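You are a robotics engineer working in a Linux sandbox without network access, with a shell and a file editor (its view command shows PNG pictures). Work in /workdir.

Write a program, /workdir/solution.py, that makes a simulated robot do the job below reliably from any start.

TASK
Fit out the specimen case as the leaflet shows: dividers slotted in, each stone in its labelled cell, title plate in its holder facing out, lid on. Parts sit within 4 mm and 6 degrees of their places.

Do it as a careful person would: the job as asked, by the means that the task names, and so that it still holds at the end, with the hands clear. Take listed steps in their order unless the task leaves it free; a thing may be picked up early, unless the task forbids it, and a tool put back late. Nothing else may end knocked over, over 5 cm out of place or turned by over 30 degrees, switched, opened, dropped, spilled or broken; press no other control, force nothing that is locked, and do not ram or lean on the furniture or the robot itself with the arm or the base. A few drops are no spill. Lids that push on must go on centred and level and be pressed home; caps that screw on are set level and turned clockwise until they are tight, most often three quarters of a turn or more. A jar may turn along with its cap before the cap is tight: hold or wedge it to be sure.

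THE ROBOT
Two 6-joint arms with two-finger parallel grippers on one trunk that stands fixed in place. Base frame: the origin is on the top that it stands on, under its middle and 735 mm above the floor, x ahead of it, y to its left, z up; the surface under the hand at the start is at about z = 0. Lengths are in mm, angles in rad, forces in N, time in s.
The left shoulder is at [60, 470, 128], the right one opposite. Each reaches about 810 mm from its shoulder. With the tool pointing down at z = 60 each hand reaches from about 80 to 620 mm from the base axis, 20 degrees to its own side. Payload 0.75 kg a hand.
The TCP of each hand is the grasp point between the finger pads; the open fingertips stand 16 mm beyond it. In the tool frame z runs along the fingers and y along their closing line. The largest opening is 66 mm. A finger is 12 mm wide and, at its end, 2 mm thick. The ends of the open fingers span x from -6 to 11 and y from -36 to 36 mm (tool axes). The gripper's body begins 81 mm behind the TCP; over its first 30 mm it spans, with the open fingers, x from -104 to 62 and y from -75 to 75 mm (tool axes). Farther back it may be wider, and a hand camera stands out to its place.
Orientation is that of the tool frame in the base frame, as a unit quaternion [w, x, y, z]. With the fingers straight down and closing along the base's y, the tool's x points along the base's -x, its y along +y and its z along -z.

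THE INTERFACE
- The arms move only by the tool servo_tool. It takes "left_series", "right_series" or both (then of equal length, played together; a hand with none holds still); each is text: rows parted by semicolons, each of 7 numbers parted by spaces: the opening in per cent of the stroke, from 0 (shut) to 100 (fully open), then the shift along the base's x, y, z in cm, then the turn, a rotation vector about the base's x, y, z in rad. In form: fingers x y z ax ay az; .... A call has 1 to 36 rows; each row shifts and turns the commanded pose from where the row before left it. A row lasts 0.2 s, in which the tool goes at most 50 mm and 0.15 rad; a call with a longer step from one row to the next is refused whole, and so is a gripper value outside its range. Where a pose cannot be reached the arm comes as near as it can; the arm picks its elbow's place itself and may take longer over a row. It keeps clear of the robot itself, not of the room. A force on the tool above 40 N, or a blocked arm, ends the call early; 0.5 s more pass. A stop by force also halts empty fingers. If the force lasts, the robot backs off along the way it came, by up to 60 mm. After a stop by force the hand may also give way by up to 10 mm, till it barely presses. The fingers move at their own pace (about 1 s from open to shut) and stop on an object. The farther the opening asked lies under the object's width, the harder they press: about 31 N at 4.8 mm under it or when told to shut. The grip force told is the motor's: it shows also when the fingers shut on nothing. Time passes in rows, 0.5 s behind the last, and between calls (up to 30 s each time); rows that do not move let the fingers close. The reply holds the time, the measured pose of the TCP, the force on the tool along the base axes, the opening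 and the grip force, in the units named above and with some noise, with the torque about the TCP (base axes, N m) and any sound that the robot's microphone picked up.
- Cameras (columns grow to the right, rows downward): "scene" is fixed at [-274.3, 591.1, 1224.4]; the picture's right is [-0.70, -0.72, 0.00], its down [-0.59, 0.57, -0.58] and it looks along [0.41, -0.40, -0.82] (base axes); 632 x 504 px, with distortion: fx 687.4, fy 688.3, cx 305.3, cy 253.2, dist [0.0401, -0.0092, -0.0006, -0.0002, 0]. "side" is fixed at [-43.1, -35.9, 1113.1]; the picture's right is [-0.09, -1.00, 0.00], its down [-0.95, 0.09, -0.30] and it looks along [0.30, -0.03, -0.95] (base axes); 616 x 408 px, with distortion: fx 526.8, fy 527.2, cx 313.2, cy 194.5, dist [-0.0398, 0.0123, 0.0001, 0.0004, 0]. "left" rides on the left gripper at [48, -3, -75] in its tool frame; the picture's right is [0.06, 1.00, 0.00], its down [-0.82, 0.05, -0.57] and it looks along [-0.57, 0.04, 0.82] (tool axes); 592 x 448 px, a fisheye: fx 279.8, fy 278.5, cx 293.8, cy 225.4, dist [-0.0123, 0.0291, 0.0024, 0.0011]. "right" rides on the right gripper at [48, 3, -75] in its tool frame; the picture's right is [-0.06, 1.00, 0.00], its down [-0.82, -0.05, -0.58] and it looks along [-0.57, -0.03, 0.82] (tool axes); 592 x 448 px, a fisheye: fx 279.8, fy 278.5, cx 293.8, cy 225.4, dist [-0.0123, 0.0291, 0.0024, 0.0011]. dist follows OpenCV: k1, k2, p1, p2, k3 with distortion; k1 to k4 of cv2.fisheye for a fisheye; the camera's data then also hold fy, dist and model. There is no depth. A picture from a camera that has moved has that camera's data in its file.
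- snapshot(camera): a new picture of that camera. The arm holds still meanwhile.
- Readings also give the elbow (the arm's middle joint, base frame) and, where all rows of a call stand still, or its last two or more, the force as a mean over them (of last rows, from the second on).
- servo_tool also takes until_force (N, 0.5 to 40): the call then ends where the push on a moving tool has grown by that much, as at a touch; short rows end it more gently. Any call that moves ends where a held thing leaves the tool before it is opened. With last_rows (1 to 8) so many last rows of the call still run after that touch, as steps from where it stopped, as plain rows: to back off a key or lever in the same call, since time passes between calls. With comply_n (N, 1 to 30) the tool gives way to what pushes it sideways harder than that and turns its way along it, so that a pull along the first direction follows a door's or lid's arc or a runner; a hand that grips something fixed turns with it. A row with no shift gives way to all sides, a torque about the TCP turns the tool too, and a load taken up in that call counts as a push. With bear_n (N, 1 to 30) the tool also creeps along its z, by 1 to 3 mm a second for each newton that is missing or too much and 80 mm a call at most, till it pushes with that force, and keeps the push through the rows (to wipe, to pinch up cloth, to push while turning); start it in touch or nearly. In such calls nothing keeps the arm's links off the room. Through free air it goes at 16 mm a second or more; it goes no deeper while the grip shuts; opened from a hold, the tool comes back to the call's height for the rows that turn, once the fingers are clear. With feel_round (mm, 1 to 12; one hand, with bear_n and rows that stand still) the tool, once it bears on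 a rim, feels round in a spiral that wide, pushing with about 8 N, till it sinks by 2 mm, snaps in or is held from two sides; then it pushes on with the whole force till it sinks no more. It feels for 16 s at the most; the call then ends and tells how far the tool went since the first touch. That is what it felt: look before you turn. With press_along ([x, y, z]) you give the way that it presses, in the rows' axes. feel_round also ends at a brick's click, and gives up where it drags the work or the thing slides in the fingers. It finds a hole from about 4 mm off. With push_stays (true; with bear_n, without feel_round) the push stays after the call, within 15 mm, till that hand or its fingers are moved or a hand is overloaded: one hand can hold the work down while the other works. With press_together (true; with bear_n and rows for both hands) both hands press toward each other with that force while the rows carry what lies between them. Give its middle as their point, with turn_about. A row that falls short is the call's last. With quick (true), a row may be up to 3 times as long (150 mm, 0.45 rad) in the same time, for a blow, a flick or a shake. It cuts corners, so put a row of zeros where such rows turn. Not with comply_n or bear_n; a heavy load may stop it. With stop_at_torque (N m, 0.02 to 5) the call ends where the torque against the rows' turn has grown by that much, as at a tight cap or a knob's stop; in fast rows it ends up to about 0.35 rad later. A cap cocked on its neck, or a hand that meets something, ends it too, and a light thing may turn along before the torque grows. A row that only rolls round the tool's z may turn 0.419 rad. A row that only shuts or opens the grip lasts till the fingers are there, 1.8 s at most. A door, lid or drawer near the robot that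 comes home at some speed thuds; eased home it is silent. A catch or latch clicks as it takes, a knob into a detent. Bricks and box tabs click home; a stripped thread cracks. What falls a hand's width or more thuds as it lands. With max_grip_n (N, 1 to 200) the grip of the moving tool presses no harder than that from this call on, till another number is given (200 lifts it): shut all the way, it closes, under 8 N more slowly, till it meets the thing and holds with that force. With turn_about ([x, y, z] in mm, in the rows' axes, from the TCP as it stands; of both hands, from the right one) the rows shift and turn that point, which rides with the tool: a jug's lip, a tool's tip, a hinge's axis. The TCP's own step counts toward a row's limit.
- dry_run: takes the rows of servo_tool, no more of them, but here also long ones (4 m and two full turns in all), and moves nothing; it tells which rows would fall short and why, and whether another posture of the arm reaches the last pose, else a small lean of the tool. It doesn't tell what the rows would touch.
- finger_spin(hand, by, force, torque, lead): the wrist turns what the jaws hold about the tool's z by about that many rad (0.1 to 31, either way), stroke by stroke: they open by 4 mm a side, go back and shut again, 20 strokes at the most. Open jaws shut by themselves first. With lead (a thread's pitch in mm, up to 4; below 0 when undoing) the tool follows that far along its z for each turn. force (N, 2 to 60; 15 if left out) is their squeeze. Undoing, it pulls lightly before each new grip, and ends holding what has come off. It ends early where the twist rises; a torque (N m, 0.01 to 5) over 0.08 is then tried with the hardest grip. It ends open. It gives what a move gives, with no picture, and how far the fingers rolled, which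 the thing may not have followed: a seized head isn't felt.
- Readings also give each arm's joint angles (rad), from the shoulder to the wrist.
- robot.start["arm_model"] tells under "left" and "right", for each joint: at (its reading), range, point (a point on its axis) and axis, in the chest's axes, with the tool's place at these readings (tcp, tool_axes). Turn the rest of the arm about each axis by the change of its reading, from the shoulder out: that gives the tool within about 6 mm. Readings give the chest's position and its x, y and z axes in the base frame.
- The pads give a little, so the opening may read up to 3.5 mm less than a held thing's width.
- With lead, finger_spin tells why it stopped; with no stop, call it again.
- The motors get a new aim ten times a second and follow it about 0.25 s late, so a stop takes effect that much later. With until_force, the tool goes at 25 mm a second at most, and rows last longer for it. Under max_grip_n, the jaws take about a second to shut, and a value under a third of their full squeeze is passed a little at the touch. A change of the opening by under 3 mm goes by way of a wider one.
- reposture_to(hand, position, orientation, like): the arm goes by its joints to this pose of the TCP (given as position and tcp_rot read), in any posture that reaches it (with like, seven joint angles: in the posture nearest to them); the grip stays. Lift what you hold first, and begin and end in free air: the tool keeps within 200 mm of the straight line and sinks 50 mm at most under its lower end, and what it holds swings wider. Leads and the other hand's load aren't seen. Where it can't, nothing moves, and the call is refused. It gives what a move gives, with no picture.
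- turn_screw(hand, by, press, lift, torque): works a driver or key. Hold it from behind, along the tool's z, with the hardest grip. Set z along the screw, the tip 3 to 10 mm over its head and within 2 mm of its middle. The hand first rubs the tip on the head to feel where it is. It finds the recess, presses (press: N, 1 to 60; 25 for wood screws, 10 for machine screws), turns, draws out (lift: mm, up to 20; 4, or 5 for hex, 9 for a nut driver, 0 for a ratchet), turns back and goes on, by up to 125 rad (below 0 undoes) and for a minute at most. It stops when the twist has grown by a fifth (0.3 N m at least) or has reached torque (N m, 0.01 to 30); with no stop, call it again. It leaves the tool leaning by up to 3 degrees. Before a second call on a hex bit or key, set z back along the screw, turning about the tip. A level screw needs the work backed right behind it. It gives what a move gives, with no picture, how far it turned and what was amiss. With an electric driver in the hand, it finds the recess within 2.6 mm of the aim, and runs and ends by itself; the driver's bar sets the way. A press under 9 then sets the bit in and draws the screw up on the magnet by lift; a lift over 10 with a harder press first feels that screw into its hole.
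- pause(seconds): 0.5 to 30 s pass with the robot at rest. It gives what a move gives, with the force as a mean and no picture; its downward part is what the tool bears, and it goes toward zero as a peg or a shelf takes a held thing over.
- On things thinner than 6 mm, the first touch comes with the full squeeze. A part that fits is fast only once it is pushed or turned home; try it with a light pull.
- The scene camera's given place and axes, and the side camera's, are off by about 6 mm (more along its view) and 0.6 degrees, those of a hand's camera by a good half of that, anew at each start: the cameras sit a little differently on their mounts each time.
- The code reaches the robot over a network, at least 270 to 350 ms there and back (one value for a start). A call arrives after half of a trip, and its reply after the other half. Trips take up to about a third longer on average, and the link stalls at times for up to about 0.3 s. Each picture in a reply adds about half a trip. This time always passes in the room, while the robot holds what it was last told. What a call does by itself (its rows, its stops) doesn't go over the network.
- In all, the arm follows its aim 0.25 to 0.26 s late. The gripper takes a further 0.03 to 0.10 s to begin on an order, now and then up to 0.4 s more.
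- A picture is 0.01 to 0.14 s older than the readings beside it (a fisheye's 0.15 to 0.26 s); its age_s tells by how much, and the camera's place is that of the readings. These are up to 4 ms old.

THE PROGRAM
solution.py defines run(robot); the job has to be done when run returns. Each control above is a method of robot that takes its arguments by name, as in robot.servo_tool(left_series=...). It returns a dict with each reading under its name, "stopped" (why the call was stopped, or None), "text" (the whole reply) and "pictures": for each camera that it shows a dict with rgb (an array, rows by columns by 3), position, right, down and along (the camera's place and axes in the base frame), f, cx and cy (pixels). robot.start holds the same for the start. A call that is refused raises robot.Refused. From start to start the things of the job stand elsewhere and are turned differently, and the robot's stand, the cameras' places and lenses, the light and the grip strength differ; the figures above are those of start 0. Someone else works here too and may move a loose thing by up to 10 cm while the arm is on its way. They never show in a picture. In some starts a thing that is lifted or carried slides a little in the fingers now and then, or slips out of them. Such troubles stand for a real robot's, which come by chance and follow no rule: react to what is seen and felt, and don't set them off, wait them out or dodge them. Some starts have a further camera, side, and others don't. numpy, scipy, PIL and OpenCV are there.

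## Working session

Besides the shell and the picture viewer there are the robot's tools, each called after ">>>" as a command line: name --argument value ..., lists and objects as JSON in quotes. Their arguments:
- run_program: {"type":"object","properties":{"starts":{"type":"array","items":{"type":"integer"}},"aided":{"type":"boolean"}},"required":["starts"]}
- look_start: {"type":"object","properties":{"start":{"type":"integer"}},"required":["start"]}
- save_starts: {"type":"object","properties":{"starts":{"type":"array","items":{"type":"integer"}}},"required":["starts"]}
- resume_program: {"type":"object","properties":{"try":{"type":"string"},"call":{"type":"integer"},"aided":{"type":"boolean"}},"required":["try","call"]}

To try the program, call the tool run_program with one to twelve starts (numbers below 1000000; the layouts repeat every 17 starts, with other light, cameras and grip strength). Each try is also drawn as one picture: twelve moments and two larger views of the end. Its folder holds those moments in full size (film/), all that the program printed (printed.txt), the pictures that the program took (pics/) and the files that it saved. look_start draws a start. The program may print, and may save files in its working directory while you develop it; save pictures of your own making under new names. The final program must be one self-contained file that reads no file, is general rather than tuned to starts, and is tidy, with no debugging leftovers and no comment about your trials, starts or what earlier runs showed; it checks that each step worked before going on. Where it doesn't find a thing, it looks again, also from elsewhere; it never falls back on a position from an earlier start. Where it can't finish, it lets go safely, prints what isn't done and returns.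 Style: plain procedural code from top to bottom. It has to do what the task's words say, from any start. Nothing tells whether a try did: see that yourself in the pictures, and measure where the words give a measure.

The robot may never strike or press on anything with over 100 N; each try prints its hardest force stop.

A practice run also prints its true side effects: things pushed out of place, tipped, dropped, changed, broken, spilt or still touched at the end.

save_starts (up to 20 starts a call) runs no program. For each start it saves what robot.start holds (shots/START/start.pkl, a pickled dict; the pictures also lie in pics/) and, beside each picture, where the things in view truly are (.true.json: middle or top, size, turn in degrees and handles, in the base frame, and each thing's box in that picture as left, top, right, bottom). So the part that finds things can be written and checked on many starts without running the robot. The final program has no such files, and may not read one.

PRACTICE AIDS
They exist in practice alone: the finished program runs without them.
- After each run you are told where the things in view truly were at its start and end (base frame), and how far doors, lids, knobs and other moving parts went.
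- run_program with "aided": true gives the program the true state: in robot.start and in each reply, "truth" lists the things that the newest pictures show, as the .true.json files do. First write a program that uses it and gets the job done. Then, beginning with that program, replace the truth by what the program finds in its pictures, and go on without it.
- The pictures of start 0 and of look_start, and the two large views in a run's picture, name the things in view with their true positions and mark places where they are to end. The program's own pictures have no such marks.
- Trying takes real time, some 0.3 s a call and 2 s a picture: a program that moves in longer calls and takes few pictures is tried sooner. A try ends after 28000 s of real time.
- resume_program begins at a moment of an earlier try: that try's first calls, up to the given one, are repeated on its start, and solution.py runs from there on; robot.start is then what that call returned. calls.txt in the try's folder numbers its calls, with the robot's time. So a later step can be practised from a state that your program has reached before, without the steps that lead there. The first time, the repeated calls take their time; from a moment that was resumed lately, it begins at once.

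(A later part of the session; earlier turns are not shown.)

```bash
cd /workdir; cat parts/75_stones.py parts/90_steps.py
```

```text
# --------------------------------------------------------------------------
# Finding the stones and telling them apart
# --------------------------------------------------------------------------

TONE_MIX = np.float32([[1, -1, 0], [0, -1, 1], [1 / 3, 1 / 3, 1 / 3]])
MAT_TINT, WOOD_TINT, CARD_TINT = np.array([(-0.17, 0.03), (0.14, -0.2), (0.01, -0.03)])

# In the order of the cells: length, width and height; redness, blueness and lightness; and how
# much those three vary with the light.
STONES = {
    'amethyst': ((37, 31, 27), (0.42, 0.93, -0.25), (0.08, 0.12, 0.2)),
    'pyrite': ((33, 27, 25), (0.07, -0.66, 0.3), (0.1, 0.35, 0.6)),
    'malachite': ((39, 30, 21), (-0.94, -0.41, -0.18), (0.14, 0.08, 0.2)),
    'quartz crystal': ((41, 24, 20), (-0.02, 0.07, 0.66), (0.05, 0.06, 0.22)),
    'jasper': ((36, 30, 23), (1.05, -0.15, -0.38), (0.14, 0.08, 0.2)),
    'ammonite': ((39, 37, 16), (0.23, -0.25, 0.07), (0.06, 0.07, 0.2)),
    'sodalite': ((36, 31, 25), (-0.36, 0.7, -0.06), (0.09, 0.12, 0.2)),
    'sulphur': ((35, 31, 26), (0.04, -0.96, 0.38), (0.05, 0.16, 0.22)),
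    'obsidian': ((36, 28, 22), (-0.02, 0.11, -0.94), (0.06, 0.07, 0.3)),
    'rose quartz': ((35, 30, 25), (0.18, 0.14, 0.59), (0.07, 0.06, 0.2)),
    'fossil urchin': ((38, 36, 22), (-0.04, 0.06, 0.47), (0.05, 0.06, 0.2)),
    'carnelian': ((38, 27, 21), (0.51, -0.86, 0.03), (0.11, 0.12, 0.2))}


def tones(shot, frame, size, scale):
    """A plan view in logarithms of redness, blueness and lightness; the card counts as white."""
    image, valid = plan_view(shot, frame, size, scale)
    return cv2.transform(np.log(image + 8), TONE_MIX) - arms[shot['hand']]['white'], valid


def learn_white(shots, card):
    """Take each camera's colour cast from the white card."""
    for hand in HANDS:
        arms[hand]['white'] = np.float32(0)
        views = [tones(shot, card, (120, 180), 3) for shot in shots if shot['hand'] == hand]
        arms[hand]['white'] = np.median(np.vstack([view[valid] for view, valid in views]),
                                        axis=0) * np.float32([1, 1, 0])


def is_ground(view):
    return np.minimum(length(view[..., :2] - MAT_TINT), length(view[..., :2] - WOOD_TINT)) < 0.14


def stone_spots(shots, middle, size, avoid):
    """Places, best first, where something of a stone's size stands out from table or mat."""
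    frame = shift(*middle, 15)
    points = plan_points(frame, size, 4)
    free = ~covered(points, avoid, 5)
    angles = np.arange(12) * np.pi / 6
    steps = np.rint(np.c_[np.cos(angles), np.sin(angles)] * 7).astype(int)
    total, weight = 0, 0.1
    for shot in shots:
        view, valid = tones(shot, frame, size, 2)
        view = cv2.resize(view, points.shape[1::-1], interpolation=cv2.INTER_AREA)
        view = cv2.GaussianBlur(view, (0, 0), 0.9)
        share = nearness(shot, points)
        valid = valid[::2, ::2] & free & (share > 0.02)
        valid[valid] = ~hidden(camera_pose(shot)[:3, 3], points[valid], set(things) - set(avoid))
        valid = cv2.erode(np.uint8(valid), np.ones((3, 3))) > 0
        known = np.array([np.roll(valid, step, (0, 1)) for step in steps])
        ground = np.array([np.roll(is_ground(view), step, (0, 1)) for step in steps]) & known
        contrasts = [length((view - np.roll(view, step, (0, 1))) * np.float32([1, 1, 0.5]))
                     for step in steps]
        contrast = np.sort(np.where(known, contrasts, 9), axis=0)[1]
        share *= valid & (known.sum(axis=0) > 6)
        total = total + share * contrast / (contrast + 0.15) * np.minimum(ground.sum(axis=0) / 6, 1)
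        weight = weight + share
    score = cv2.GaussianBlur(total / weight, (0, 0), 1.3)
    spots = []
    while score.max() > 0.17 and len(spots) < 50:
        spots.append(points[np.unravel_index(score.argmax(), score.shape)])
        score[length(points - spots[-1]) < 30] = 0
    return spots


def best_ring(scores):
    """For each ray (row), the step (column) at which a smooth closed line gains the most."""
    rays, steps = scores.shape
    bend = 0.035 * np.subtract.outer(np.arange(steps), np.arange(steps)) ** 2
    total, sources = np.zeros(steps), []
    for row in np.tile(scores, (2, 1)):
        sources.append((total - bend).argmax(axis=1))
        total = (total - bend).max(axis=1) + row
    line = [total.argmax()]
    for source in sources[:0:-1]:
        line.append(source[line[-1]])
    return np.roll(line[::-1][rays // 2:rays // 2 + rays], rays // 2)


def stone_outline(shot, middle):
    """Trace the stone that lies about here: its middle, its widths, its colours; or None."""
    angles, radii = np.arange(48) * np.pi / 24, np.arange(0, 32, 0.5)
    rays = np.c_[np.cos(angles), np.sin(angles)]
    for _ in range(3):
        view, valid = tones(shot, shift(*middle), (66, 66), 0.5)
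        pixels = 65.5 + 2 * rays[:, None] * radii[:, None]
        polar = sample(cv2.GaussianBlur(view, (0, 0), 1.2), pixels)
        valid = sample(np.uint8(valid), pixels, cv2.INTER_NEAREST) > 0
        if valid[:, :40].mean() < 0.97:
            return None
        ground = polar[:, -10:].mean(axis=1)
        change = polar - ground[:, None]
        tint, light = length(change[..., :2]), change[..., 2]
        unlike = (tint / 0.12) ** 2 + (light / np.where(light > 0, 0.2, 0.45)) ** 2
        unlike = cv2.blur(np.float32(unlike / (unlike + 1)), (7, 1))
        edge = length(np.gradient(polar, axis=1) * [1, 1, 0.6]) ** 2
        edge = edge / (edge + 0.025 ** 2)
        scores = edge + np.roll(unlike, 4, axis=1) - np.roll(unlike, -5, axis=1)
        # Beside a pale stone, what has the tint of wood is a shadow or the border of the mat.
        woody = length(polar[..., :2] - WOOD_TINT)
        pale = np.percentile(polar[:, 4:20, 2], 25) > np.median(ground[:, 2])
        overshoot = np.cumsum(woody < 0.12, axis=1) * (pale and np.median(woody[:, 4:16]) > 0.24)
        line = 14 + best_ring((scores - 0.2 * overshoot)[:, 14:54])
        hull = cv2.convexHull(np.float32(rays * radii[line, None]))
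        offset = np.r_[cv2.minEnclosingCircle(hull)[0], 0]
        middle = middle + offset
        if length(offset) < 1.5:
            break
    inside = polar[(radii < 0.8 * radii[line, None]) & (radii > 2)]
    on_wood = ground[:, 0] - ground[:, 1] > 0.07
    return {'middle': middle, 'widths': np.ptp(hull[:, 0] @ rays[:24].T, axis=0),
            'near': nearness(shot, middle), 'eye': camera_pose(shot)[:3, 3],
            'closed': np.sort(scores[np.arange(48), line])[:32].mean(),
            'free': is_ground(ground).mean(),
            'tone': np.median(inside, axis=0) - (0, 0, np.median(ground[:, 2] - 0.3 * on_wood))}


def outline_in_case(name, shot):
    """Find a stone that lies in the case by its colour: its middle and its widths; or None."""
    size, tone, variation = STONES[name]
    frame, eye = things['case']['pose'] @ shift(z=0.7 * size[2]), camera_pose(shot)[:3, 3]
    view, valid = tones(shot, frame, (180, 240), 2)
    points = plan_points(frame, (180, 240), 2)
    on_card = eye + (points[valid] - eye) * (eye[2] - CARD_HEIGHT - 1) / (eye[2] - frame[2, 3])
    valid[valid] = ~hidden(eye, on_card, STONES)
    for other in STONES:
        if 'seat' in things.get(other, {}):
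            valid &= length(points - things[other]['pose'][:3, 3]) > 26
    valid = cv2.erode(np.float32(valid), np.ones((3, 3)))
    if valid.sum() < 100:
        return None
    view = cv2.GaussianBlur(view, (0, 0), 0.7)
    view[..., 2] -= np.percentile(view[valid > 0, 2], 60) - 0.35
    stony = np.exp(-0.5 * length((view - tone) / np.add(variation, (0, 0, 0.3))) ** 2)
    bare = np.exp(-0.5 * length((view[..., :2] - CARD_TINT) / (0.035, 0.06)) ** 2)
    likeness = valid * stony / (stony + bare + 0.01)
    score = cv2.GaussianBlur(likeness, (0, 0), 3.5) / cv2.GaussianBlur(valid, (0, 0), 3.5).clip(0.8)
    score += 0.2 * (length((points - things[name]['pose'][:3, 3])[..., :2]) < 22)
    print('   in case', name, score.max().round(2))
    if score.max() < 0.55:
        return None
    near = length(points - points[np.unravel_index(score.argmax(), score.shape)]) < 23
    weights, angles = likeness[near] ** 2, np.arange(24) * np.pi / 24
    long_axis = np.linalg.eigh(np.cov(points[near, :2].T, aweights=weights))[1][:, 1]
    angles -= np.arctan2(long_axis[1], long_axis[0])
    return {'middle': np.average(points[near], axis=0, weights=weights), 'eye': eye,
            'widths': np.hypot(size[0] * np.cos(angles), size[1] * np.sin(angles))}


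def mismatch(name, outline):
    """How unlike a traced outline is to the named stone."""
    size, tone, variation = STONES[name]
    blur = 2.0 + 6 * (1 - outline['near'])
    misses = np.r_[(outline['tone'] - tone) / variation,
                   (outline['widths'].max() - size[0]) / (1.5 * blur),
                   (outline['widths'].min() - size[1]) / blur]
    vagueness = np.log(np.divide(variation, (0.07, 0.1, 0.2))).sum() / 2
    doubt = 12 * max(1.1 - outline['closed'], 0) + np.interp(outline['free'], (0.5, 0.75), (3, 0))
    return 3 * np.log1p(misses ** 2 / 5).sum() + vagueness + doubt


def support_height(points):
    """The height of what lies under some points: the case's card, the mat or the table."""
    return np.select([footprint(things[name]['pose'], things[name]['shape']['boxes'], points, 0)
                      for name in ('case', 'mat')], [CARD_HEIGHT, MAT_TOP], 0)


def note_stone(name, outline):
    """Enter a stone among the things; its frame's y runs the way in which it is narrowest."""
    widths, height = outline['widths'], STONES[name][0][2]
    narrowest = widths.argmin()
    widths = np.roll(widths, -narrowest)
    middle, eye = outline['middle'], outline['eye']
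    level = support_height(middle + grid((-7, 0, 7), (-7, 0, 7), [0])).mean() + height / 2
    middle = eye + (middle - eye) * (level - eye[2]) / (middle[2] - eye[2])
    shape = make_shape([(0, 0, 0, widths[12] / 2 - 1, widths[0] / 2 - 1, height / 2)])
    things[name] = {'shape': shape, 'widths': widths,
                    'pose': shift(*middle) @ turn('z', narrowest * np.pi / 24 - np.pi / 2)}
    doubted.discard(name)


def stone_costs(names, seen):
    """The mismatch of each name with a stone's outlines; the clearer views count for more."""
    return np.average([[mismatch(name, outline) for name in names] for outline in seen], axis=0,
                      weights=[outline['near'] / length(outline['eye'] - outline['middle']) ** 3
                               for outline in seen])


def find_stones(names, shots, middle=TABLE_MIDDLE, size=TABLE_SIZE):
    """Share out the names among the stones that the pictures show and that have none yet."""
    avoid = [name for name in things if name not in (*names, *doubted, 'mat')]
    sightings = []
    for spot in stone_spots(shots, middle, size, avoid):
        views = [shot for shot in sorted(shots, key=lambda shot: -nearness(shot, spot))
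                 if nearness(shot, spot) > 0.1 and in_view(shot, spot[None])[0]
                 and not hidden(camera_pose(shot)[:3, 3], spot[None], names)[0]]
        outlines = filter(None, (stone_outline(shot, spot) for shot in views))
        seen = list(itertools.islice(outlines, 3))
        if not seen or any(length(seen[0]['middle'] - other[0]['middle']) < 18
                           for other in sightings):
            continue
        best, second = np.sort(stone_costs(STONES, seen))[:2]
        if best < 9 and (best > 4 or second < best + 4 or seen[0]['near'] < 0.5):
            spot = seen[0]['middle']
            with contextlib.suppress(Trouble):
                shot = look(nearest_hand(spot), spot, spot + (0, 0, 200), names)
                seen = [*filter(None, [stone_outline(shot, spot)]), *seen]
        if best < 9:
            sightings.append(seen)
    costs = np.full((len(names), len(sightings) + len(names)), 8.0)
    for column, seen in enumerate(sightings):
        costs[:, column] = stone_costs(names, seen)
    for row, column in zip(*linear_sum_assignment(costs)):
        if column < len(sightings):
            note_stone(names[row], sightings[column][0])
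            print('   %s %.1f next %.1f/%.1f' % (names[row], costs[row, column], np.sort(np.delete(costs[row], column))[0], np.sort(np.delete(costs[:, column], row), axis=0)[:1].sum()), things[names[row]]['pose'][:3, 3].round())


# --------------------------------------------------------------------------
# Taking hold, passing on and letting go
# --------------------------------------------------------------------------

BLANK_INK = 0.09    # the most print that the back of the title plate seems to bear


def go(hand, goal, step=14, within=None):
    """Slide the TCP to a pose; with within, correct it until it is that near."""
    if slide(hand, goal, step):
        raise Trouble(f'the {hand} hand met something on its way')
    if within:
        settle(hand, goal, within)


def carry(hand, pose, step=14, within=None):
    """Slide the thing in a hand to a pose."""
    go(hand, pose @ inverse(arms[hand]['in_hand']), step, within)


def guide(hand, poses):
    """Lead the thing in a hand through some poses, one a row."""
    if follow(hand, joints_for(hand, np.array(poses) @ inverse(arms[hand]['in_hand']))):
        raise Trouble(f'the {hand} hand met something on its way')


def hover(hand, tool):
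    travel(hand, joints_for(hand, hover_pose(hand, tool)))


def take_hold(hand, name):
    """Close the fingers on a thing, which they draw to their middle."""
    arm = arms[hand]
    in_hand = inverse(tool_pose(hand)) @ things[name]['pose']
    width, opening = grip_widths(name, inverse(in_hand)), arm['opening']
    set_opening(hand, 0)
    print('   grip', hand, name, round(width, 1), arm['width'])
    if not (1 if name in STRIPS else width / 2) < arm['width'] < 1.35 * width + 4:
        doubted.add(name)
        set_opening(hand, opening)
        raise Trouble(f'the fingers did not close on the {name}')
    if name in STRIPS:
        along, across = in_hand[:3, 0] * (1, 0, 1), in_hand[:3, 1]
        if arm['width'] < 8:
            across = across * (0, 1, 0)
        axes = np.array([along, np.cross(np.cross(along, across), along), np.cross(along, across)])
        in_hand[:3, :3] = axes.T / length(axes)
    in_hand[1, 3] = 0
    arm.update(held=name, in_hand=in_hand, grip=arm['width'])


def let_go(hand, gap_width):
    arms[hand]['held'] = None
    set_opening(hand, arms[hand]['grip'] + gap_width)


def side_view(hand, name, pose):
    """Let a hand photograph a strip at this pose: the title, or the face that suits the hand."""
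    half = half_size(name)
    points = apply(pose, half * grid(np.linspace(-1, 1, 7), [0], (0, 1)))
    eyes = pose[:3, 3] + (np.outer((-1, 1), pose[:3, 1]) + (0, 0, 1)) * (90 + half[0] / 2)
    side = 0 if name == 'title plate' else length(eyes - SHOULDER[hand][:3, 3]).argmin()
    return look(hand, points, eyes[side], [name])


def title_ink():
    """Look at the title plate's -y side, and tell how much print it bears."""
    plate = things['title plate']
    shot = side_view(nearest_hand(plate['pose'][:3, 3]), 'title plate', plate['pose'])
    confirm('title plate', shot)
    face = plate['pose'] @ shift(y=-1.5) @ turn('x', np.pi / 2)
    image = np.log(plan_view(shot, face, (58, 18), 0.5)[0].sum(axis=2) + 20)
    image = cv2.GaussianBlur(image, (0, 0), 1)
    ink = cv2.morphologyEx(image, cv2.MORPH_BLACKHAT, np.ones((17, 17)))
    print('   title', np.median(ink[11:26].max(axis=0)).round(2))
    return np.median(ink[11:26].max(axis=0))


def face_plate():
    """Learn which side of the title plate bears the title, and turn its frame's -y that way."""
    plate = things['title plate']
    flip = HALF_TURN if plate['pose'][2, 2] > 0.9 else turn('x', np.pi)
    if plate['pose'][:3, 1] @ (plate['pose'][:3, 3] - (0, 0, 1000)) < 0:
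        plate['pose'] = plate['pose'] @ flip
    ink = title_ink()
    if ink < 0.15:
        plate['pose'], needed = plate['pose'] @ flip, BLANK_INK
        if plate['pose'][2, 1] < 0.7:
            with contextlib.suppress(Trouble):
                needed = title_ink()
        if ink > needed:
            plate['pose'] = plate['pose'] @ flip


def pick_up(name):
    """Pick a thing up after a close look. Tells the hand, and whether it is to pass it on."""
    if name == 'title plate':
        face_plate()
    hand, hold, opening, passing = choose_grasp(name, HANDS)
    for _ in range(3):
        arms[hand]['opening'] = opening
        hover(hand, things[name]['pose'] @ hold)
        before = things[name]['pose']
        try:
            confirm(name, photograph(hand))
        except Trouble:
            failed_grasps.append(before @ hold)
            raise
        if length(gap(before, things[name]['pose'])[:3]) < 10:
            break
    if name in STONES:
        _, hold, arms[hand]['opening'], passing = choose_grasp(name, [hand])
    goal = things[name]['pose'] @ hold
    if length(gap(tool_pose(hand), goal)[3:]) > 0.1:
        hover(hand, goal)
    if name in STRIPS and grip_widths(name, hold) > 20:
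        goal = shift(z=-1.5) @ goal
    # A grasp counts as failed until it has lifted the thing.
    failed_grasps.append(goal)
    go(hand, goal, within=1.6)
    print('   at grasp', (gap(goal, tool_pose(hand)) * [1, 1, 1, 57, 57, 57]).round(1))
    if length(gap(goal, tool_pose(hand))[:3]) > 6:
        raise Trouble(f'the {hand} hand does not get down to the {name}')
    take_hold(hand, name)
    rise(hand)
    failed_grasps.pop()
    return hand, passing


def hand_over(giver):
    """Pass a strip to the other hand in the air. Tells whether there was a way to do so."""
    name, taker = arms[giver]['held'], OTHER[giver]
    hold = inverse(arms[giver]['in_hand'])[None]
    way = (meeting(name, giver, hold, np.zeros(1))
           or meeting(name, giver, hold, np.zeros(1), direct=False))
    if way is None:
        return False
    _, given, taken, pose = way
    travel(giver, joints_for(giver, pose @ given))
    arms[taker]['opening'] = 24
    travel(taker, joints_for(taker, things[name]['pose'] @ taken @ shift(z=-50)))
    sight_held(giver, [photograph(taker)])
    go(taker, things[name]['pose'] @ taken, within=1.0)
    arms[giver]['held'] = None
    try:
        take_hold(taker, name)
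    except Trouble:
        arms[giver]['held'] = name
        doubted.discard(name)
        go(taker, tool_pose(taker) @ shift(z=-50))
        raise
    let_go(giver, 20)
    go(giver, tool_pose(giver) @ shift(z=-50))
    return True


def drop_of(name):
    """The shift that brings a thing down on to the table, the mat or the rim of the case."""
    points = carried_points(name, things[name]['pose'])
    below = support_height(points) + RIM_HEIGHT * covered(points, ['case'], 0)
    return shift(z=(below - points[:, 2]).max())


def set_aside(hand):
    """Leave a thing on the table, if possible where the other hand can fetch it."""
    name = arms[hand]['held']
    pose = free_spot(hand, name)
    hover(hand, pose @ inverse(arms[hand]['in_hand']))
    carry(hand, pose)
    let_go(hand, 16)
    things[name]['pose'] = drop_of(name) @ things[name]['pose']
    set_down.add(name)
    rise(hand)


# --------------------------------------------------------------------------
# Putting things into the case
# --------------------------------------------------------------------------

def in_case(pose, up=0.0):
    return things['case']['pose'] @ shift(z=up) @ pose


def offset_from(pose, name):
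    """How far a thing is from a pose given in the case's frame, along the case's axes."""
    return gap(pose, inverse(things['case']['pose']) @ things[name]['pose'])


def aligned(shot):
    """The picture, with its camera moved so that the case shows exactly where it is known to be."""
    open_view(shot)
    pose, quality = fit(CASE, things['case']['pose'], [shot], (2, 2, 1.5, 0.3, 0.3, 0.5), ['case'])
    print('   aligned', round(quality, 2), (gap(things['case']['pose'], pose) * [1, 1, 1, 57, 57, 57]).round(1))
    if quality < 0.33:
        doubted.add('case')
        raise Trouble('the case is not where it was')
    return shot | {'correction': things['case']['pose'] @ inverse(pose)}


def sight_held(hand, shots, spread=(4, 1.5, 3, 1, 2, 0.7), slides=(0,)):
    """Learn from pictures how a thing sits in the hand."""
    name = arms[hand]['held']
    pose, quality = refit(name, things[name]['pose'], shots, spread, slides)
    print('   held by', hand, 'seen by', [shot['hand'] for shot in shots], round(quality, 2), (gap(np.eye(4), inverse(things[name]['pose']) @ pose) * [1, 1, 1, 57, 57, 57]).round(1))
    if quality < 0.4:
        raise Trouble(f'the {name} is not seen well in the hand')
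    things[name]['pose'], arms[hand]['in_hand'] = pose, inverse(tool_pose(hand)) @ pose


def jiggle(hand, pose, swing):
    """Lower the thing in a hand to a pose, in small circles so that it finds its way in."""
    way = gap(pose, things[arms[hand]['held']]['pose'])[:3]
    left = np.linspace(1, 0, 3 + 6 * max(2, round(length(way) / 8)))[1:]
    angles = np.arange(len(left)) * np.pi / 3
    sway = np.c_[np.sin(angles), -np.cos(angles)] @ pose[:3, :2].T * swing
    sway[-2:] = 0
    guide(hand, [shift(*offset) @ pose for offset in np.outer(left, way) + sway])


def end_heights(name, pose):
    """How far the two ends of a strip are above those of a pose in the case."""
    ends = np.outer((-1, 1), half_size(name) * (1, 0, 0))
    now = inverse(things['case']['pose']) @ things[name]['pose']
    return apply(now, ends)[:, 2] - apply(pose, ends)[:, 2]


def insert_divider(hand, name, release, shot):
    """Lower a divider into its slots in stages, while the other hand's camera watches its ends."""
    observer = OTHER[hand]
    side = aligned(side_view(observer, name, in_case(release, 35)))
    sight_held(hand, [shot, side], (4, 0.6, 3, 0.3, 3, 0.5), slides=range(-60, 61, 30))
    carry(hand, in_case(release, RIM_HEIGHT + 2), within=1.0)
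    print('   at 44', (offset_from(release, name) * [1, 1, 1, 57, 57, 57]).round(1))
    for up, limit, swing in ((20, 30, 1.8), (-2, 12, 1.1), (-5, 3.5, 1.1)):
        jiggle(hand, in_case(release, up), swing)
        print('   at', up, (offset_from(release, name) * [1, 1, 1, 57, 57, 57]).round(1))
        sight_held(hand, [aligned(photograph(observer))], (2, 0, 3, 0, 2.5, 0))
        print('   ends', end_heights(name, release).round(1))
        if end_heights(name, release).max() > limit:
            raise Trouble(f'the {name} does not go into its slots')
        if end_heights(name, release).max() < 3:
            break
    let_go(hand, 14)
    rise(hand)
    return photograph(observer)


def insert_stone(hand, name, release, shot):
    """Lower a stone into its cell and let it go."""
    carry(hand, in_case(release, 28), within=1.6)
    carry(hand, in_case(release), step=8)
    print('   at', (offset_from(release, name) * [1, 1, 1, 57, 57, 57]).round(1), release[2, 3] - seat(name)[2, 3])
    let_go(hand, 8)
    rise(hand)
    return photograph(hand)


# The way of the title plate's left lower corner into the holder: down along the case's wall,
# sideways against the holder's post, and level. Each row: x, y, z, and the plate's tip.
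PLATE_WAY = np.array([(-4, -2.5, 14, 0.12), (0.8, -2.5, 10, 0.12), (0.8, -2.5, 2.5, 0.12),
                      (0.8, 2.3, 2.5, 0.12), (0.8, 2.3, 2.5, 0), (0.8, 0.8, -2, 0)])


def plate_poses(release, rows):
    corner = PLATE_FOOT + (0, 35, 0)
    return [in_case(shift(*corner + row[:3]) @ turn('x', -row[3]) @ shift(*-corner) @ release)
            for row in rows]


def insert_plate(hand, name, release, shot):
    """Lead the title plate into its holder corner first, and let go if it is seen to be down."""
    observer = OTHER[hand]
    side = aligned(side_view(observer, name, in_case(release, 10)))
    sight_held(hand, [shot, side], (2, 0.4, 2, 0.5, 3, 0.5))
    carry(hand, plate_poses(release, [PLATE_WAY[0] + (-4, 0, 22, 0)])[0])
    carry(hand, plate_poses(release, PLATE_WAY)[0], within=1.0)
    confirm('case', photograph(hand))
    legs = [np.linspace(start, end, 6)[1:] for start, end in zip(PLATE_WAY, PLATE_WAY[1:])]
    guide(hand, plate_poses(release, np.vstack(legs)))
    print('   at end', (offset_from(release, name) * [1, 1, 1, 57, 57, 57]).round(1))
    shots = [aligned(photograph(hand)), aligned(photograph(observer))]
    sight_held(hand, shots, (1.5, 0.7, 2, 1.5, 6, 0.7))
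    print('   ends', end_heights(name, release).round(1), (offset_from(release, name) * [1, 1, 1, 57, 57, 57]).round(1))
    if end_heights(name, release).max() > 3.5:
        go(hand, shift(z=12) @ tool_pose(hand), step=4)
        raise Trouble(f'the {name} does not go into its holder')
    let_go(hand, 5)
    go(hand, shift(z=20) @ tool_pose(hand) @ shift(z=-10))
    rise(hand)
    return seat_view(name)


def insert_lid(hand, name, release, shot):
    """Lower the lid, in wider and wider circles, until it has sunk in between the walls."""
    sight_held(hand, [shot], (1.5, 1.5, 1.5, 1.5, 1.5, 1.5))
    carry(hand, in_case(release, 11), within=0.9)
    print('   at 11', (offset_from(release, name) * [1, 1, 1, 57, 57, 57]).round(1))
    for swing in (1.5, 3, 4, 5):
        jiggle(hand, in_case(release, -3), swing)
        print('   at -3', (offset_from(release, name) * [1, 1, 1, 57, 57, 57]).round(1))
        if offset_from(release, name)[2] < 2:
            let_go(hand, 20)
            go(hand, shift(z=50) @ tool_pose(hand))
            return seat_view(name)
    raise Trouble('the lid does not go in between the walls')


def seat_view(name):
    """Photograph a thing's place in the case."""
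    pose, half = in_case(seat(name)), half_size(name)
    hand = nearest_hand(pose[:3, 3])
    if name in STRIPS:
        return side_view(hand, name, pose)
    eye = pose[:3, 3] + (-30, 0, 150 + half.max() / 2)
    return look(hand, apply(pose, half * CORNERS), eye, [name])


def nearest_seat(name):
    """A thing's place in the case, with the thing turned the way round that it is."""
    return min(seat(name), seat(name) @ HALF_TURN,
               key=lambda place: length(offset_from(place, name)[3:]))


def sight_seat(name, shot):
    """Learn from a picture how a thing lies that ought to be in its place."""
    shot = aligned(shot)
    doubted.add(name)
    if name not in STONES:
        spread = 1.5, 1.5, 3, 1.5, 250 / half_size(name)[0], 0.7
        pose, quality = refit(name, in_case(nearest_seat(name)), [shot], spread)
        print('   seat quality', round(quality, 2))
        if quality > 0.45:
            note(name, pose)
    elif outline := outline_in_case(name, shot):
        note_stone(name, outline)


def take_seat(name):
    """Count a thing as done if it has been seen in its place. Tells whether it has."""
    place, corners = nearest_seat(name), half_size(name) * CORNERS
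    off = length(offset_from(place, name)[:3])
    askew = length(apply(things[name]['pose'], corners) - apply(in_case(place), corners)).max()
    print('   seat', is_known(name), round(off, 1), round(askew, 1), (offset_from(place, name) * [1, 1, 1, 57, 57, 57]).round(1))
    if is_known(name) and (off < 24 if name in STONES else off < 3.5 and askew < 5.5):
        things[name].update(seat=place, pose=in_case(place))
    return 'seat' in things[name]


def deliver(hand, name):
    """Bring the thing in a hand to its place. Tells whether that hand could reach it."""
    hold = inverse(arms[hand]['in_hand'])
    costs = release_costs(hand, name, hold[None])[0]
    if not np.isfinite(costs).any():
        return False
    release = releases(name)[0][costs.argmin()]
    hover(hand, in_case(release) @ hold)
    shot = photograph(hand)
    confirm('case', shot)
    insert = (insert_stone if name in STONES else insert_divider if name in DIVIDERS
              else insert_lid if name == 'lid' else insert_plate)
    sight_seat(name, insert(hand, name, release, shot))
    if not take_seat(name):
        raise Trouble(f'the {name} is not seen in its place')
    return True


def advance(name):
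    """Do the next thing that it takes to get a thing into its place."""
    if not is_known('case'):
        find_again('case')
    hand, passing = next((hand for hand in HANDS if arms[hand]['held'] == name), None), False
    if hand is None:
        if name in things and length(offset_from(seat(name), name)[:3]) < 25:
            sight_seat(name, seat_view(name))
        if not is_known(name):
            find_again(name)
        if take_seat(name):
            return
        hand, passing = pick_up(name)
    if (passing or not deliver(hand, name)) and not (name in STRIPS and hand_over(hand)):
        set_aside(hand)


def put_down(hand):
    """Get rid of a thing that cannot be brought to its place: on a free spot, or where it is."""
    with contextlib.suppress(Trouble):
        rise(hand)
        set_aside(hand)
    if name := arms[hand]['held']:
        with contextlib.suppress(Trouble):
            go(hand, drop_of(name) @ tool_pose(hand), step=6)
        with contextlib.suppress(Trouble):
            let_go(hand, 16)
        doubted.add(name)


def put_in_place(name):
    """Try to get a thing into its place, and end with empty hands. Tells whether it is there."""
    for _ in range(8):
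        if 'seat' in things.get(name, {}):
            break
        try:
            for hand in HANDS:
                rise(hand)
            advance(name)
        except Trouble as trouble:
            print(f'{name}: {trouble}')
            if isinstance(trouble, Lost):
                break
    for hand in set(HANDS) - set(free_hands()):
        put_down(hand)
    return 'seat' in things.get(name, {})
```

```bash
cd /workdir; cat parts/80_locate.py parts/85_plan.py parts/95_run.py
```

```text
# --------------------------------------------------------------------------
# Knowing where everything is
# --------------------------------------------------------------------------

LONG_DIVIDERS = ('first long divider', 'second long divider')
SHORT_DIVIDERS = ('first short divider', 'second short divider', 'third short divider')
DIVIDERS = LONG_DIVIDERS + SHORT_DIVIDERS
STRIPS = (*DIVIDERS, 'title plate')
FURNITURE = ('leaflet', 'shelf')
SHAPES = {'case': CASE, 'mat': MAT, 'leaflet': LEAFLET, 'shelf': SHELF, 'lid': LID,
          **dict.fromkeys(LONG_DIVIDERS, LONG_DIVIDER),
          **dict.fromkeys(SHORT_DIVIDERS, SHORT_DIVIDER), 'title plate': PLATE}
HALF_TURN = turn('z', np.pi)


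def note(name, pose):
    """Enter where a part is; what sits in the case goes along with it."""
    things.setdefault(name, {'shape': SHAPES[name]})['pose'] = pose
    doubted.discard(name)
    for thing in things.values():
        if name == 'case' and 'seat' in thing:
            thing['pose'] = pose @ thing['seat']


def shape_of(name):
    return SHAPES.get(name) or things[name]['shape']


def half_size(name):
    return shape_of(name)['boxes'][0, 3:]


def foot_depth(name):
    """How far a thing reaches down from its frame."""
    return (shape_of(name)['boxes'][:, 5] - shape_of(name)['boxes'][:, 2]).max()


def roll_of(pose):
    """How far a strip has rolled about its length from standing upright."""
    return np.arctan2(pose[2, 1], pose[2, 2])


def note_rest(name):
    """Enter the blocks between which a strip stands."""
    half_length, _, half_height = half_size(name)
    spans = [(-26, 26)] if name == 'title plate' else [
        (side * (half_length - 35), side * (half_length - 15)) for side in (-1, 1)]
    rests.append((things[name]['pose'] @ shift(z=-half_height),
                  np.array([box(span, (-14, 14), (0, 9.8)) for span in spans])))


def same_way(name, pose):
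    """A pose, turned so that the part's ends have not changed places since it was last seen."""
    return pose @ HALF_TURN if pose[:3, 0] @ things[name]['pose'][:3, 0] < 0 else pose


def search_level(name, shots, middle=TABLE_MIDDLE, size=TABLE_SIZE):
    """The best pose for a part that stands level on the mat or on the table, and its quality."""
    shape = SHAPES[name]
    avoid = [other for other, thing in things.items() if other not in (name, *doubted)
             and (other != 'mat' or name == 'leaflet') and 'seat' not in thing]
    skip = [other for other in things if other not in avoid]
    spread = (3, 12, 0.5, 0.1, 1, 1) if name == 'leaflet' else (3, 2, 0.3, 0.1, 0.1, 1)
    best = np.eye(4), 0.0
    for level in [0] if name in ('mat', 'leaflet') else [MAT_TOP, 0]:
        poses = search(shape, shift(z=level + foot_depth(name)), shots, middle, size, avoid)
        if name in things:
            poses = [same_way(name, pose) for pose in poses]
        best = max(best, *(fit(shape, pose, best_views(shots, shape, pose, 4), spread, skip)
                           for pose in poses), key=lambda found: found[1])
        print('   find', name, round(best[1], 2), best[0][:3, 3].round(), round(np.degrees(heading(best[0]))))
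        if best[1] > 0.68:
            break
    return best


def likelihood(name, pose, shots):
    """How well (0 to 1) a part could lie like this, and show in the pictures."""
    part = SHAPES[name]['boxes'][0]
    points = apply(pose, part[:3] + part[3:] * grid((-1, -0.5, 0, 0.5, 1), (-1, 1), (-1, 1)))
    if covered(points, filter(is_known, FURNITURE), 15).mean() > 0.3:
        return 0.0
    above = (points[:, 2] - support_height(points)).min()
    shown = np.mean([in_view(shot, points) for shot in shots])
    return (np.interp(above, (-6, -2, 3, 45, 55), (0, 1, 1, 0.85, 0)) * min(0.4 + shown, 1)
            * (0.9 if pose[2, 2] < -0.7 else 1))


def search_fallen(name, shots, middle=TABLE_MIDDLE, size=TABLE_SIZE):
    """The best pose for a part that may lie any way up or across other things, and its quality."""
    shape, avoid = SHAPES[name], list(filter(is_known, FURNITURE))
    shots = [without(shot, filter(is_known, things)) for shot in shots]
    lies = [shift(z=level) @ turn('x', roll) for level in (12, 24, 38, 52, 64)
            for roll in ((0, np.pi / 2) if name in STRIPS else [0])]
    poses = [pose for lie in lies for pose in search(shape, lie, shots, middle, size, avoid)[:4]]
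    spread = np.array([6, 5, 5, 15 if name in STRIPS else 5, 5, 5])
    for scale, keep, rolls in ((1, 10, (0, -0.7, 0.7)), (0.7, 5, (0, np.pi)), (0.3, 1, ())):
        found = []
        for pose in poses:
            views = best_views(shots, shape, pose, 4)
            pose, quality = fit(shape, pose, views, spread * scale, things)
            found.append((pose, quality * likelihood(name, pose, views)))
        found = sorted(found, key=lambda fitted: -fitted[1])[:keep]
        poses = [pose @ turn('x', roll * (name in STRIPS)) for pose, _ in found for roll in rolls]
    print('   fallen', name, round(found[0][1], 2), found[0][0][:3, 3].round(), np.degrees([heading(found[0][0]), roll_of(found[0][0]), found[0][0][2, 0]]).round())
    return found[0]


def find_part(name, shots, *region):
    """Enter a part if the pictures show it; one that has been handled may lie any way up."""
    pose, quality = search_level(name, shots, *region)
    found = quality > 0.45
    if name in things and name in (*STRIPS, 'lid'):
        # The edges of the case are easily taken for those of a part beside it.
        at_case = covered(apply(pose, SHAPES[name]['edges'][:, :3]), ['case'], 20)
        found = quality > 0.56 and at_case.mean() < 0.5
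        fallen, fallen_quality = search_fallen(name, shots, *region)
        if fallen_quality > max(0.42, found * quality):
            pose, found = same_way(name, fallen), True
    if found:
        note(name, pose)


def find(name, shots, *region):
    if name not in STONES:
        return find_part(name, shots, *region)
    find_stones([name], shots, *region)
    for shot in shots:
        if name in doubted and (outline := outline_in_case(name, shot)):
            note_stone(name, outline)


def is_known(name):
    return name in things and name not in doubted


def find_again(name):
    """Look round the place where a thing was last seen, then over the whole table."""
    if name in things:
        middle, shots = np.r_[things[name]['pose'][:2, 3], 25], []
        for aside in ((0, 60, 0), (0, -60, 0), (-70, 0, 0), (60, 0, 0)):
            with contextlib.suppress(Trouble):
                spot = middle + aside
                shots.append(look(nearest_hand(middle), spot, spot + (-40, 0, 270), things))
        if shots:
            find(name, shots, middle[:2], (480, 480))
    for height in (300, 350):
        if not is_known(name):
            find(name, [shot for hand in free_hands() for shot in survey(hand, height)])
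    if not is_known(name):
        raise Lost(f'the {name} is nowhere to be seen')


def refit(name, pose, shots, spread, slides=(0,)):
    """Fit a part where it is thought to be, unless it shows clearly better farther off."""
    near = fit(SHAPES[name], pose, shots, spread, [name])
    far = max((fit(SHAPES[name], pose @ shift(along), shots, np.multiply(spread, 2.5), [name])
               for along in slides), key=lambda found: found[1])
    return far if far[1] > near[1] + 0.04 else near


def confirm(name, shot):
    """Make a thing's place exact from a close picture, in which it has to show where expected."""
    pose = things[name]['pose']
    if name in STONES and support_height(pose[None, :3, 3])[0] == CARD_HEIGHT:
        if outline := outline_in_case(name, shot):
            return note_stone(name, outline)
    elif name in STONES:
        outline = stone_outline(shot, pose[:3, 3])
        print('   confirm', name, outline and round(mismatch(name, outline), 1))
        if outline and mismatch(name, outline) < 7:
            return note_stone(name, outline)
    else:
        spread = np.r_[2 * length(pose[:2, :3].T), 0.7 * np.abs(pose[2, :3])]
        if name == 'case':
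            pose = shift(*pose[:2, 3], CARD_HEIGHT) @ turn('z', heading(pose))
            spread = 2, 2, 1, 0.2, 0.2, 0.7
        pose, quality = fit(SHAPES[name], pose, [shot], spread, [name])
        print('   confirm', name, round(quality, 2), (gap(things[name]['pose'], pose) * [1, 1, 1, 57, 57, 57]).round(1))
        # The lid's frame hides most of the case's edges from the hand that holds it.
        if quality > (0.33 if arms[shot['hand']]['held'] == 'lid' else 0.45):
            return note(name, pose)
    doubted.add(name)
    raise Trouble(f'the {name} is not where it was')


def explore():
    """Look over the table, learn the arms' errors and find the things of the job."""
    # Until it has been seen, the space beyond the hands counts as taken.
    things['unseen'] = {'pose': np.eye(4), 'shape': make_shape(
        [box((495, 700), (-260, 260), (0, 310)), box((600, 850), (-260, -900), (0, 150))],
        screens=[])}
    shots, card_shots, card = calibrate()
    learn_white(card_shots, card)
    unseen = things.pop('unseen')
    note('case', card @ shift(-RING_OFFSET))
    find_part('mat', shots)
    if not is_known('mat'):
        raise Trouble('the mat was not found')
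    find_part('leaflet', shots, things['mat']['pose'][:2, 3] + (270, 0), (304, 800))
    note('shelf', things['mat']['pose'] @ turn('z', np.pi * (things['mat']['pose'][0, 0] < 0)))
    for name in ('lid', *STRIPS):
        find_part(name, shots)
    for name in filter(is_known, STRIPS):
        note_rest(name)
    if not is_known('leaflet'):
        things['unseen'] = unseen
    find_stones(list(STONES), shots + card_shots)
# --------------------------------------------------------------------------
# Choosing hands, grasps and ways to put things in
# --------------------------------------------------------------------------

FINGERTIPS = shift(-3, 0, -16)      # the TCP, seen from the middle of the fingertips
KNOB_WIDTH = 18.5
# The title plate is let go leaning out, so that a finger has room between it and the case.
PLATE_FOOT, PLATE_LEAN = np.array([-103.6, 0, 11]), np.radians(14)
PASSING_COST = 4.0


def grasp_poses(places, bearings, tilts):
    """Tool poses with the fingertips at these places, turned about the plumb and tilted."""
    return shifts(places) @ turn('z', bearings) @ turn('y', tilts) @ POINTING_DOWN @ FINGERTIPS


def stone_grasps(name):
    """Grasps that reach below a stone's middle, best with that middle on the fingers' axis."""
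    bearing, tilt, kind = grid(np.arange(24) * np.pi / 12, np.linspace(-0.63, 0.63, 7), range(4)).T
    up, short = np.array([(0, 0), (0, 0.7), (3, 0), (6, 0)])[kind.astype(int)].T
    height = up - 0.56 * half_size(name)[2]
    ahead = height * np.tan(tilt) * (1 - short)
    places = np.c_[ahead * np.cos(bearing), ahead * np.sin(bearing), height]
    holds = grasp_poses(places, bearing, tilt)
    widths = grip_widths(name, holds)
    shallow = up ** 2 / 5 + 10 * short + 15 * (height > 0)
    return holds, (widths - widths.min()) / 2.5 + 2 * np.abs(tilt) + shallow


def knob_grasps():
    bearing, tilt = grid(np.radians(range(0, 360, 15)), np.radians(range(-40, 41, 8))).T
    places = np.c_[-9 * np.sin(tilt) * np.cos(bearing), -9 * np.sin(tilt) * np.sin(bearing),
                   16 - 9 * np.cos(tilt)]
    return grasp_poses(places, bearing, tilt), 3 * np.abs(tilt)


def strip_grasps(name, roll=0.0):
    """Grasps from above on a strip that has rolled this far about its length."""
    half_length, _, half_height = np.abs(turn('x', roll)[:3, :3]) @ half_size(name)
    if name == 'title plate':
        offsets, depth = (-22, 0, 22), 7
    else:
        shares = np.array([-0.87, -0.65, -0.46, -0.24, 0, 0.24, 0.46, 0.65, 0.87])
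        offsets, depth = shares * half_length, 16
    if half_height < 8:
        # It lies flat: the fingertips reach down beside it as far as there is room.
        along, bearing, tilt, up = grid(offsets[1:-1], (0, np.pi), np.radians(range(-30, 31, 15)),
                                        np.arange(0, 8, 1.2)).T
        heights, shallow = up - 4 - half_height + 5 * np.abs(np.sin(tilt)), 1.2 * up
    else:
        along, bearing, tilt, up = grid(offsets, (0, np.pi), np.radians(range(-40, 41, 10)),
                                        (0, 0.25)).T
        heights, shallow = half_height - min(depth, 2 * half_height - 3) * (1 - up), 6 * up
    holds = turn('x', -roll) @ grasp_poses(np.c_[along, 0 * along, heights], bearing, tilt)
    return holds, 2 * np.abs(along) / half_length + 2 * np.abs(tilt) + shallow


def grasps(name, pose):
    """The TCP's poses on a thing that lies like this, in the thing's frame, and their costs."""
    if name in STRIPS:
        return strip_grasps(name, roll_of(pose))
    return stone_grasps(name) if name in STONES else knob_grasps()


def grip_widths(name, holds):
    """How wide a thing is along the closing line of each grasp."""
    across = holds[..., :3, 1]
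    if name in STONES:
        steps = np.rint(np.arctan2(-across[..., 0], across[..., 1]) * 24 / np.pi)
        return things[name]['widths'][steps.astype(int) % 24]
    return 2 * np.abs(across) @ half_size(name) if name in STRIPS else KNOB_WIDTH * length(across)


def seat(name):
    """Where a thing belongs, in the frame of the case."""
    if name in STONES:
        cell, height = CELLS[list(STONES).index(name)], STONES[name][0][2]
        return shift(*cell + (RING_OFFSET / 2, 0, height / 2))
    if name in LONG_DIVIDERS:
        return shift(PITCH * (0.5 - LONG_DIVIDERS.index(name)), 0, 13) @ turn('z', np.pi / 2)
    if name in SHORT_DIVIDERS:
        return shift(0, PITCH * (1 - SHORT_DIVIDERS.index(name)), 13)
    if name == 'lid':
        return shift(z=RIM_HEIGHT)
    return shift(-104.7, 0, 13.5) @ turn('z', -np.pi / 2)


def releases(name):
    """The poses, in the frame of the case, at which a thing may be let go, and their costs."""
    if name in STONES:
        drop, bearing = grid((1, 4, 7, 10, 13, 16), np.arange(16) * np.pi / 8).T
        poses = np.array([shift(z=up) for up in drop]) @ seat(name) @ turn('z', bearing)
        return poses, drop ** 2 / 20
    if name == 'title plate':
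        leaning = shift(*PLATE_FOOT) @ turn('z', -np.pi / 2) @ turn('x', PLATE_LEAN) @ shift(z=15.5)
        return leaning[None], np.zeros(1)
    return np.array([seat(name), seat(name) @ HALF_TURN]), np.zeros(2)


def awkwardness(hand, tools, opening, name):
    """For each pose of the TCP, how hard it is to come down to; infinite where that can't be."""
    flat = tools.reshape(-1, 4, 4)
    joints = joints_for(hand, flat)
    margin = np.minimum(joint_margin(joints), joint_margin(joints_for(hand, shift(z=65) @ flat)))
    balls = hand_balls(opening)
    balls[balls[:, 3] > 0, 3] += 4
    cost = np.full(len(flat), np.inf)
    reachable = np.flatnonzero(margin > 0.02)
    for first in range(0, len(reachable), 200):
        some = reachable[first:first + 200]
        room = clearance(hand, joints[some], balls, [name], floor=0 if name in STRIPS else -2,
                         other_arm=False)
        strain = 0.2 / (margin[some] + 0.05) + 3 / (np.abs(room) + 0.7)
        cost[some] = np.where(room > 0.3, strain, np.inf)
        cost[some] += 12 * np.exp(-np.abs(base_gap(hand, joints[some], balls)) / 9)
    return (cost + 0.1 * np.abs(joints[:, 5] - arms[hand]['joints'][5])).reshape(tools.shape[:-2])


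def release_costs(hand, name, holds):
    """For each grasp and each way to let the thing go, the cost."""
    poses, costs = releases(name)
    tools = things['case']['pose'] @ poses @ holds[:, None]
    opening = np.median(grip_widths(name, holds)) + (3 if name == 'title plate' else 5)
    return awkwardness(hand, tools, opening, name) + costs


def cheapest(costs, count):
    """Indices of the lowest finite costs."""
    return np.argsort(costs)[:min(count, np.isfinite(costs).sum())]


def meeting(name, giver, given, given_costs, direct=True):
    """The best way to pass a strip from hand to hand: cost, both grasps, and its pose meanwhile.

    Unless the way has to be direct, the taker may be one that has to pass the strip back.
    """
    taker = OTHER[giver]
    taken, taken_costs = strip_grasps(name)
    if direct:
        taken_costs = taken_costs + release_costs(taker, name, taken).min(axis=1)
    giving, taking = cheapest(given_costs, 50), cheapest(taken_costs, 120)
    if not len(giving) or not len(taking):
        return None
    given, taken = given[giving], taken[taking]
    balls = hand_balls(grip_widths(name, given).max() + 20)
    givers = np.array([apply(tool, balls[:, :3]) for tool in given])
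    apart = np.array([ball_distance(givers, balls[:, 3], apply(tool, balls[:, :3]), balls[:, 3])
                      for tool in taken]).T
    pairs = np.where(apart > 14, 10 / np.maximum(apart, 1), np.inf)
    pairs += given_costs[giving, None] + taken_costs[taking]
    first, second = np.unravel_index(cheapest(pairs.ravel(), 1500), pairs.shape)
    x, y, z, bearing = grid((230, 300, 370), (-70, 0, 70), (130, 190),
                            np.radians(range(0, 360, 20))).T
    level = shifts(zip(x, y, z)) @ turn('z', bearing)
    ways = []
    attitudes = np.radians([(0, 0), (45, 0), (-45, 0), (90, 0), (-90, 0), (0, 90), (0, -90)])
    for roll, pitch in attitudes:
        poses = level @ turn('x', roll) @ turn('y', pitch)
        margins = [joint_margin(joints_for(hand, poses[:, None] @ holds))
                   for hand, holds in ((giver, given), (taker, taken))]
        strain = [np.where(margin > 0.12, 0.2 / (np.abs(margin) + 0.05), np.inf)
                  for margin in margins]
        cost = strain[0][:, first] + strain[1][:, second] + pairs[first, second]
        cost += abs(roll) + abs(pitch)
        ways += [(cost[place, pair], given[first[pair]], taken[second[pair]], poses[place])
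                 for place, pair in zip(*np.unravel_index(cheapest(cost.ravel(), 120), cost.shape))]
    for way in sorted(ways, key=lambda way: way[0]):
        _, giver_hold, taker_hold, pose = way
        joints = {giver: joints_for(giver, pose @ giver_hold),
                  taker: joints_for(taker, pose @ taker_hold)}
        (mine, radii), (theirs, _) = (arm_balls(hand, joints[hand], balls) for hand in HANDS)
        loaded = hand_balls(0, carried_points(name, inverse(giver_hold)))
        if (ball_distance(mine, radii, theirs[0], radii)[0] > 14
                and clearance(giver, joints[giver], loaded, [name], other_arm=False)[0] > 25
                and clearance(taker, joints[taker], balls, [name], other_arm=False)[0] > 25):
            return way
    return None


def choose_grasp(name, hands):
    """The hand that is to pick a thing up, its grasp, its opening, and whether it passes it on."""
    holds, costs = grasps(name, things[name]['pose'])
    tools, widths = things[name]['pose'] @ holds, grip_widths(name, holds)
    for failed in failed_grasps:
        unlike = length(((tools - failed)[:, :3] * [60, 60, 60, 1]).reshape(-1, 12))
        costs = costs + 5 * np.exp(-(unlike / 25) ** 2)
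    options = []
    for opening in sorted({widths.min() + 20, widths.min() + 9, widths.max() + 9}, reverse=True):
        tight = np.where(opening - widths > 8.9, np.abs(opening - widths - 20) / 11, np.inf)
        picks = {hand: costs + tight + awkwardness(hand, tools, opening, name) for hand in hands}
        for hand, pick in picks.items():
            if len(usable := cheapest(pick, 32 if name in STONES else 200)):
                total = pick[usable] + release_costs(hand, name, holds[usable]).min(axis=1)
                options.append((total.min(), hand, holds[usable[total.argmin()]], opening, False))
        for hand, pick in picks.items():
            if min((option[0] for option in options), default=0) <= pick.min() + PASSING_COST:
                continue
            if name in STRIPS and (way := meeting(name, hand, holds, pick)):
                options.append((way[0] + PASSING_COST, hand, way[1], opening, True))
            else:
                detour = PASSING_COST + (4 if name in STONES and name not in set_down else 20)
                options.append((pick.min() + detour, hand, holds[pick.argmin()], opening, True))
    options = [option for option in options if np.isfinite(option[0])]
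    print('   options', [(round(float(o[0]), 1), o[1], round(o[3]), o[4]) for o in options])
    if not options:
        raise Trouble(f'no hand can get hold of the {name}')
    return min(options, key=lambda option: option[0])[1:]


def free_spot(hand, name):
    """A pose on the table or the mat at which a hand can leave a thing, best for the other hand."""
    hold, opening = inverse(arms[hand]['in_hand']), arms[hand]['grip'] + 22
    lie = min(turn('x', np.arange(4) * np.pi / 2), key=lambda lie: (lie @ hold)[2, 2])
    x, y, bearing = grid(range(110, 520, 15), range(-420, 421, 20), np.arange(12) * np.pi / 6).T
    poses = shifts(zip(x, y)) @ turn('z', bearing) @ lie
    outline = half_size(name) * grid(np.linspace(-1, 1, 7), (-1, 1), (-1, 1))
    points = outline @ poses[:, :3, :3].transpose(0, 2, 1) + poses[:, None, :3, 3]
    levels = support_height(points)
    taken = covered(points, set(things) - {name, 'mat'}, 26, rests).any(axis=1)
    poses[:, 2, 3] = levels[:, 0] - apply(lie, carried_points(name, np.eye(4)))[:, 2].min()
    distance = np.hypot(x - 200, y + 45 * SIDE[hand])
    poses = poses[cheapest(np.where(taken | (np.ptp(levels, axis=1) > 0), np.inf, distance), 200)]
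    poses = np.vstack([shift(z=drop) @ poses for drop in (1, 6)])
    cost = awkwardness(hand, poses @ hold, opening, name) + poses[:, 2, 3] / 3
    if not len(usable := cheapest(cost, 30)):
        raise Trouble(f'there is no room to put the {name} down')
    holds, costs = grasps(name, lie)
    fetching = awkwardness(OTHER[hand], poses[usable, None] @ holds[cheapest(costs, 120)][::3],
                           opening, name)
    return poses[usable[np.argmin(cost[usable] + fetching.min(axis=1).clip(max=30))]]


# --------------------------------------------------------------------------
# The job
# --------------------------------------------------------------------------

STEPS = (DIVIDERS, STONES, ['title plate'], ['lid'])
MOST_FAILURES = 4


def begin(robot):
    session['robot'] = robot
    for hand in HANDS:
        arms[hand] = {'errors': np.zeros(18), 'held': None, 'opening': FULL_OPENING}
    take_readings(robot.start)
    for arm in arms.values():
        arm['aimed'] = arm['joints']


def run(robot):
    begin(robot)
    undone, failures = [name for step in STEPS for name in step], 0
    try:
        explore()
        for step in STEPS:
            # What has failed gets a second turn, once the others are out of the way.
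            for name in [*step, *step]:
                if name not in undone or failures > MOST_FAILURES:
                    continue
                if put_in_place(name):
                    undone.remove(name)
                else:
                    failures += 1
    except Trouble as trouble:
        print(f'The job cannot be begun: {trouble}')
    for hand in (*HANDS, *HANDS):
        with contextlib.suppress(Trouble):
            rise(hand)
            rest(hand)
    print('Not in place: ' + ', '.join(undone) if undone else 'The case is fitted out and closed.')
```

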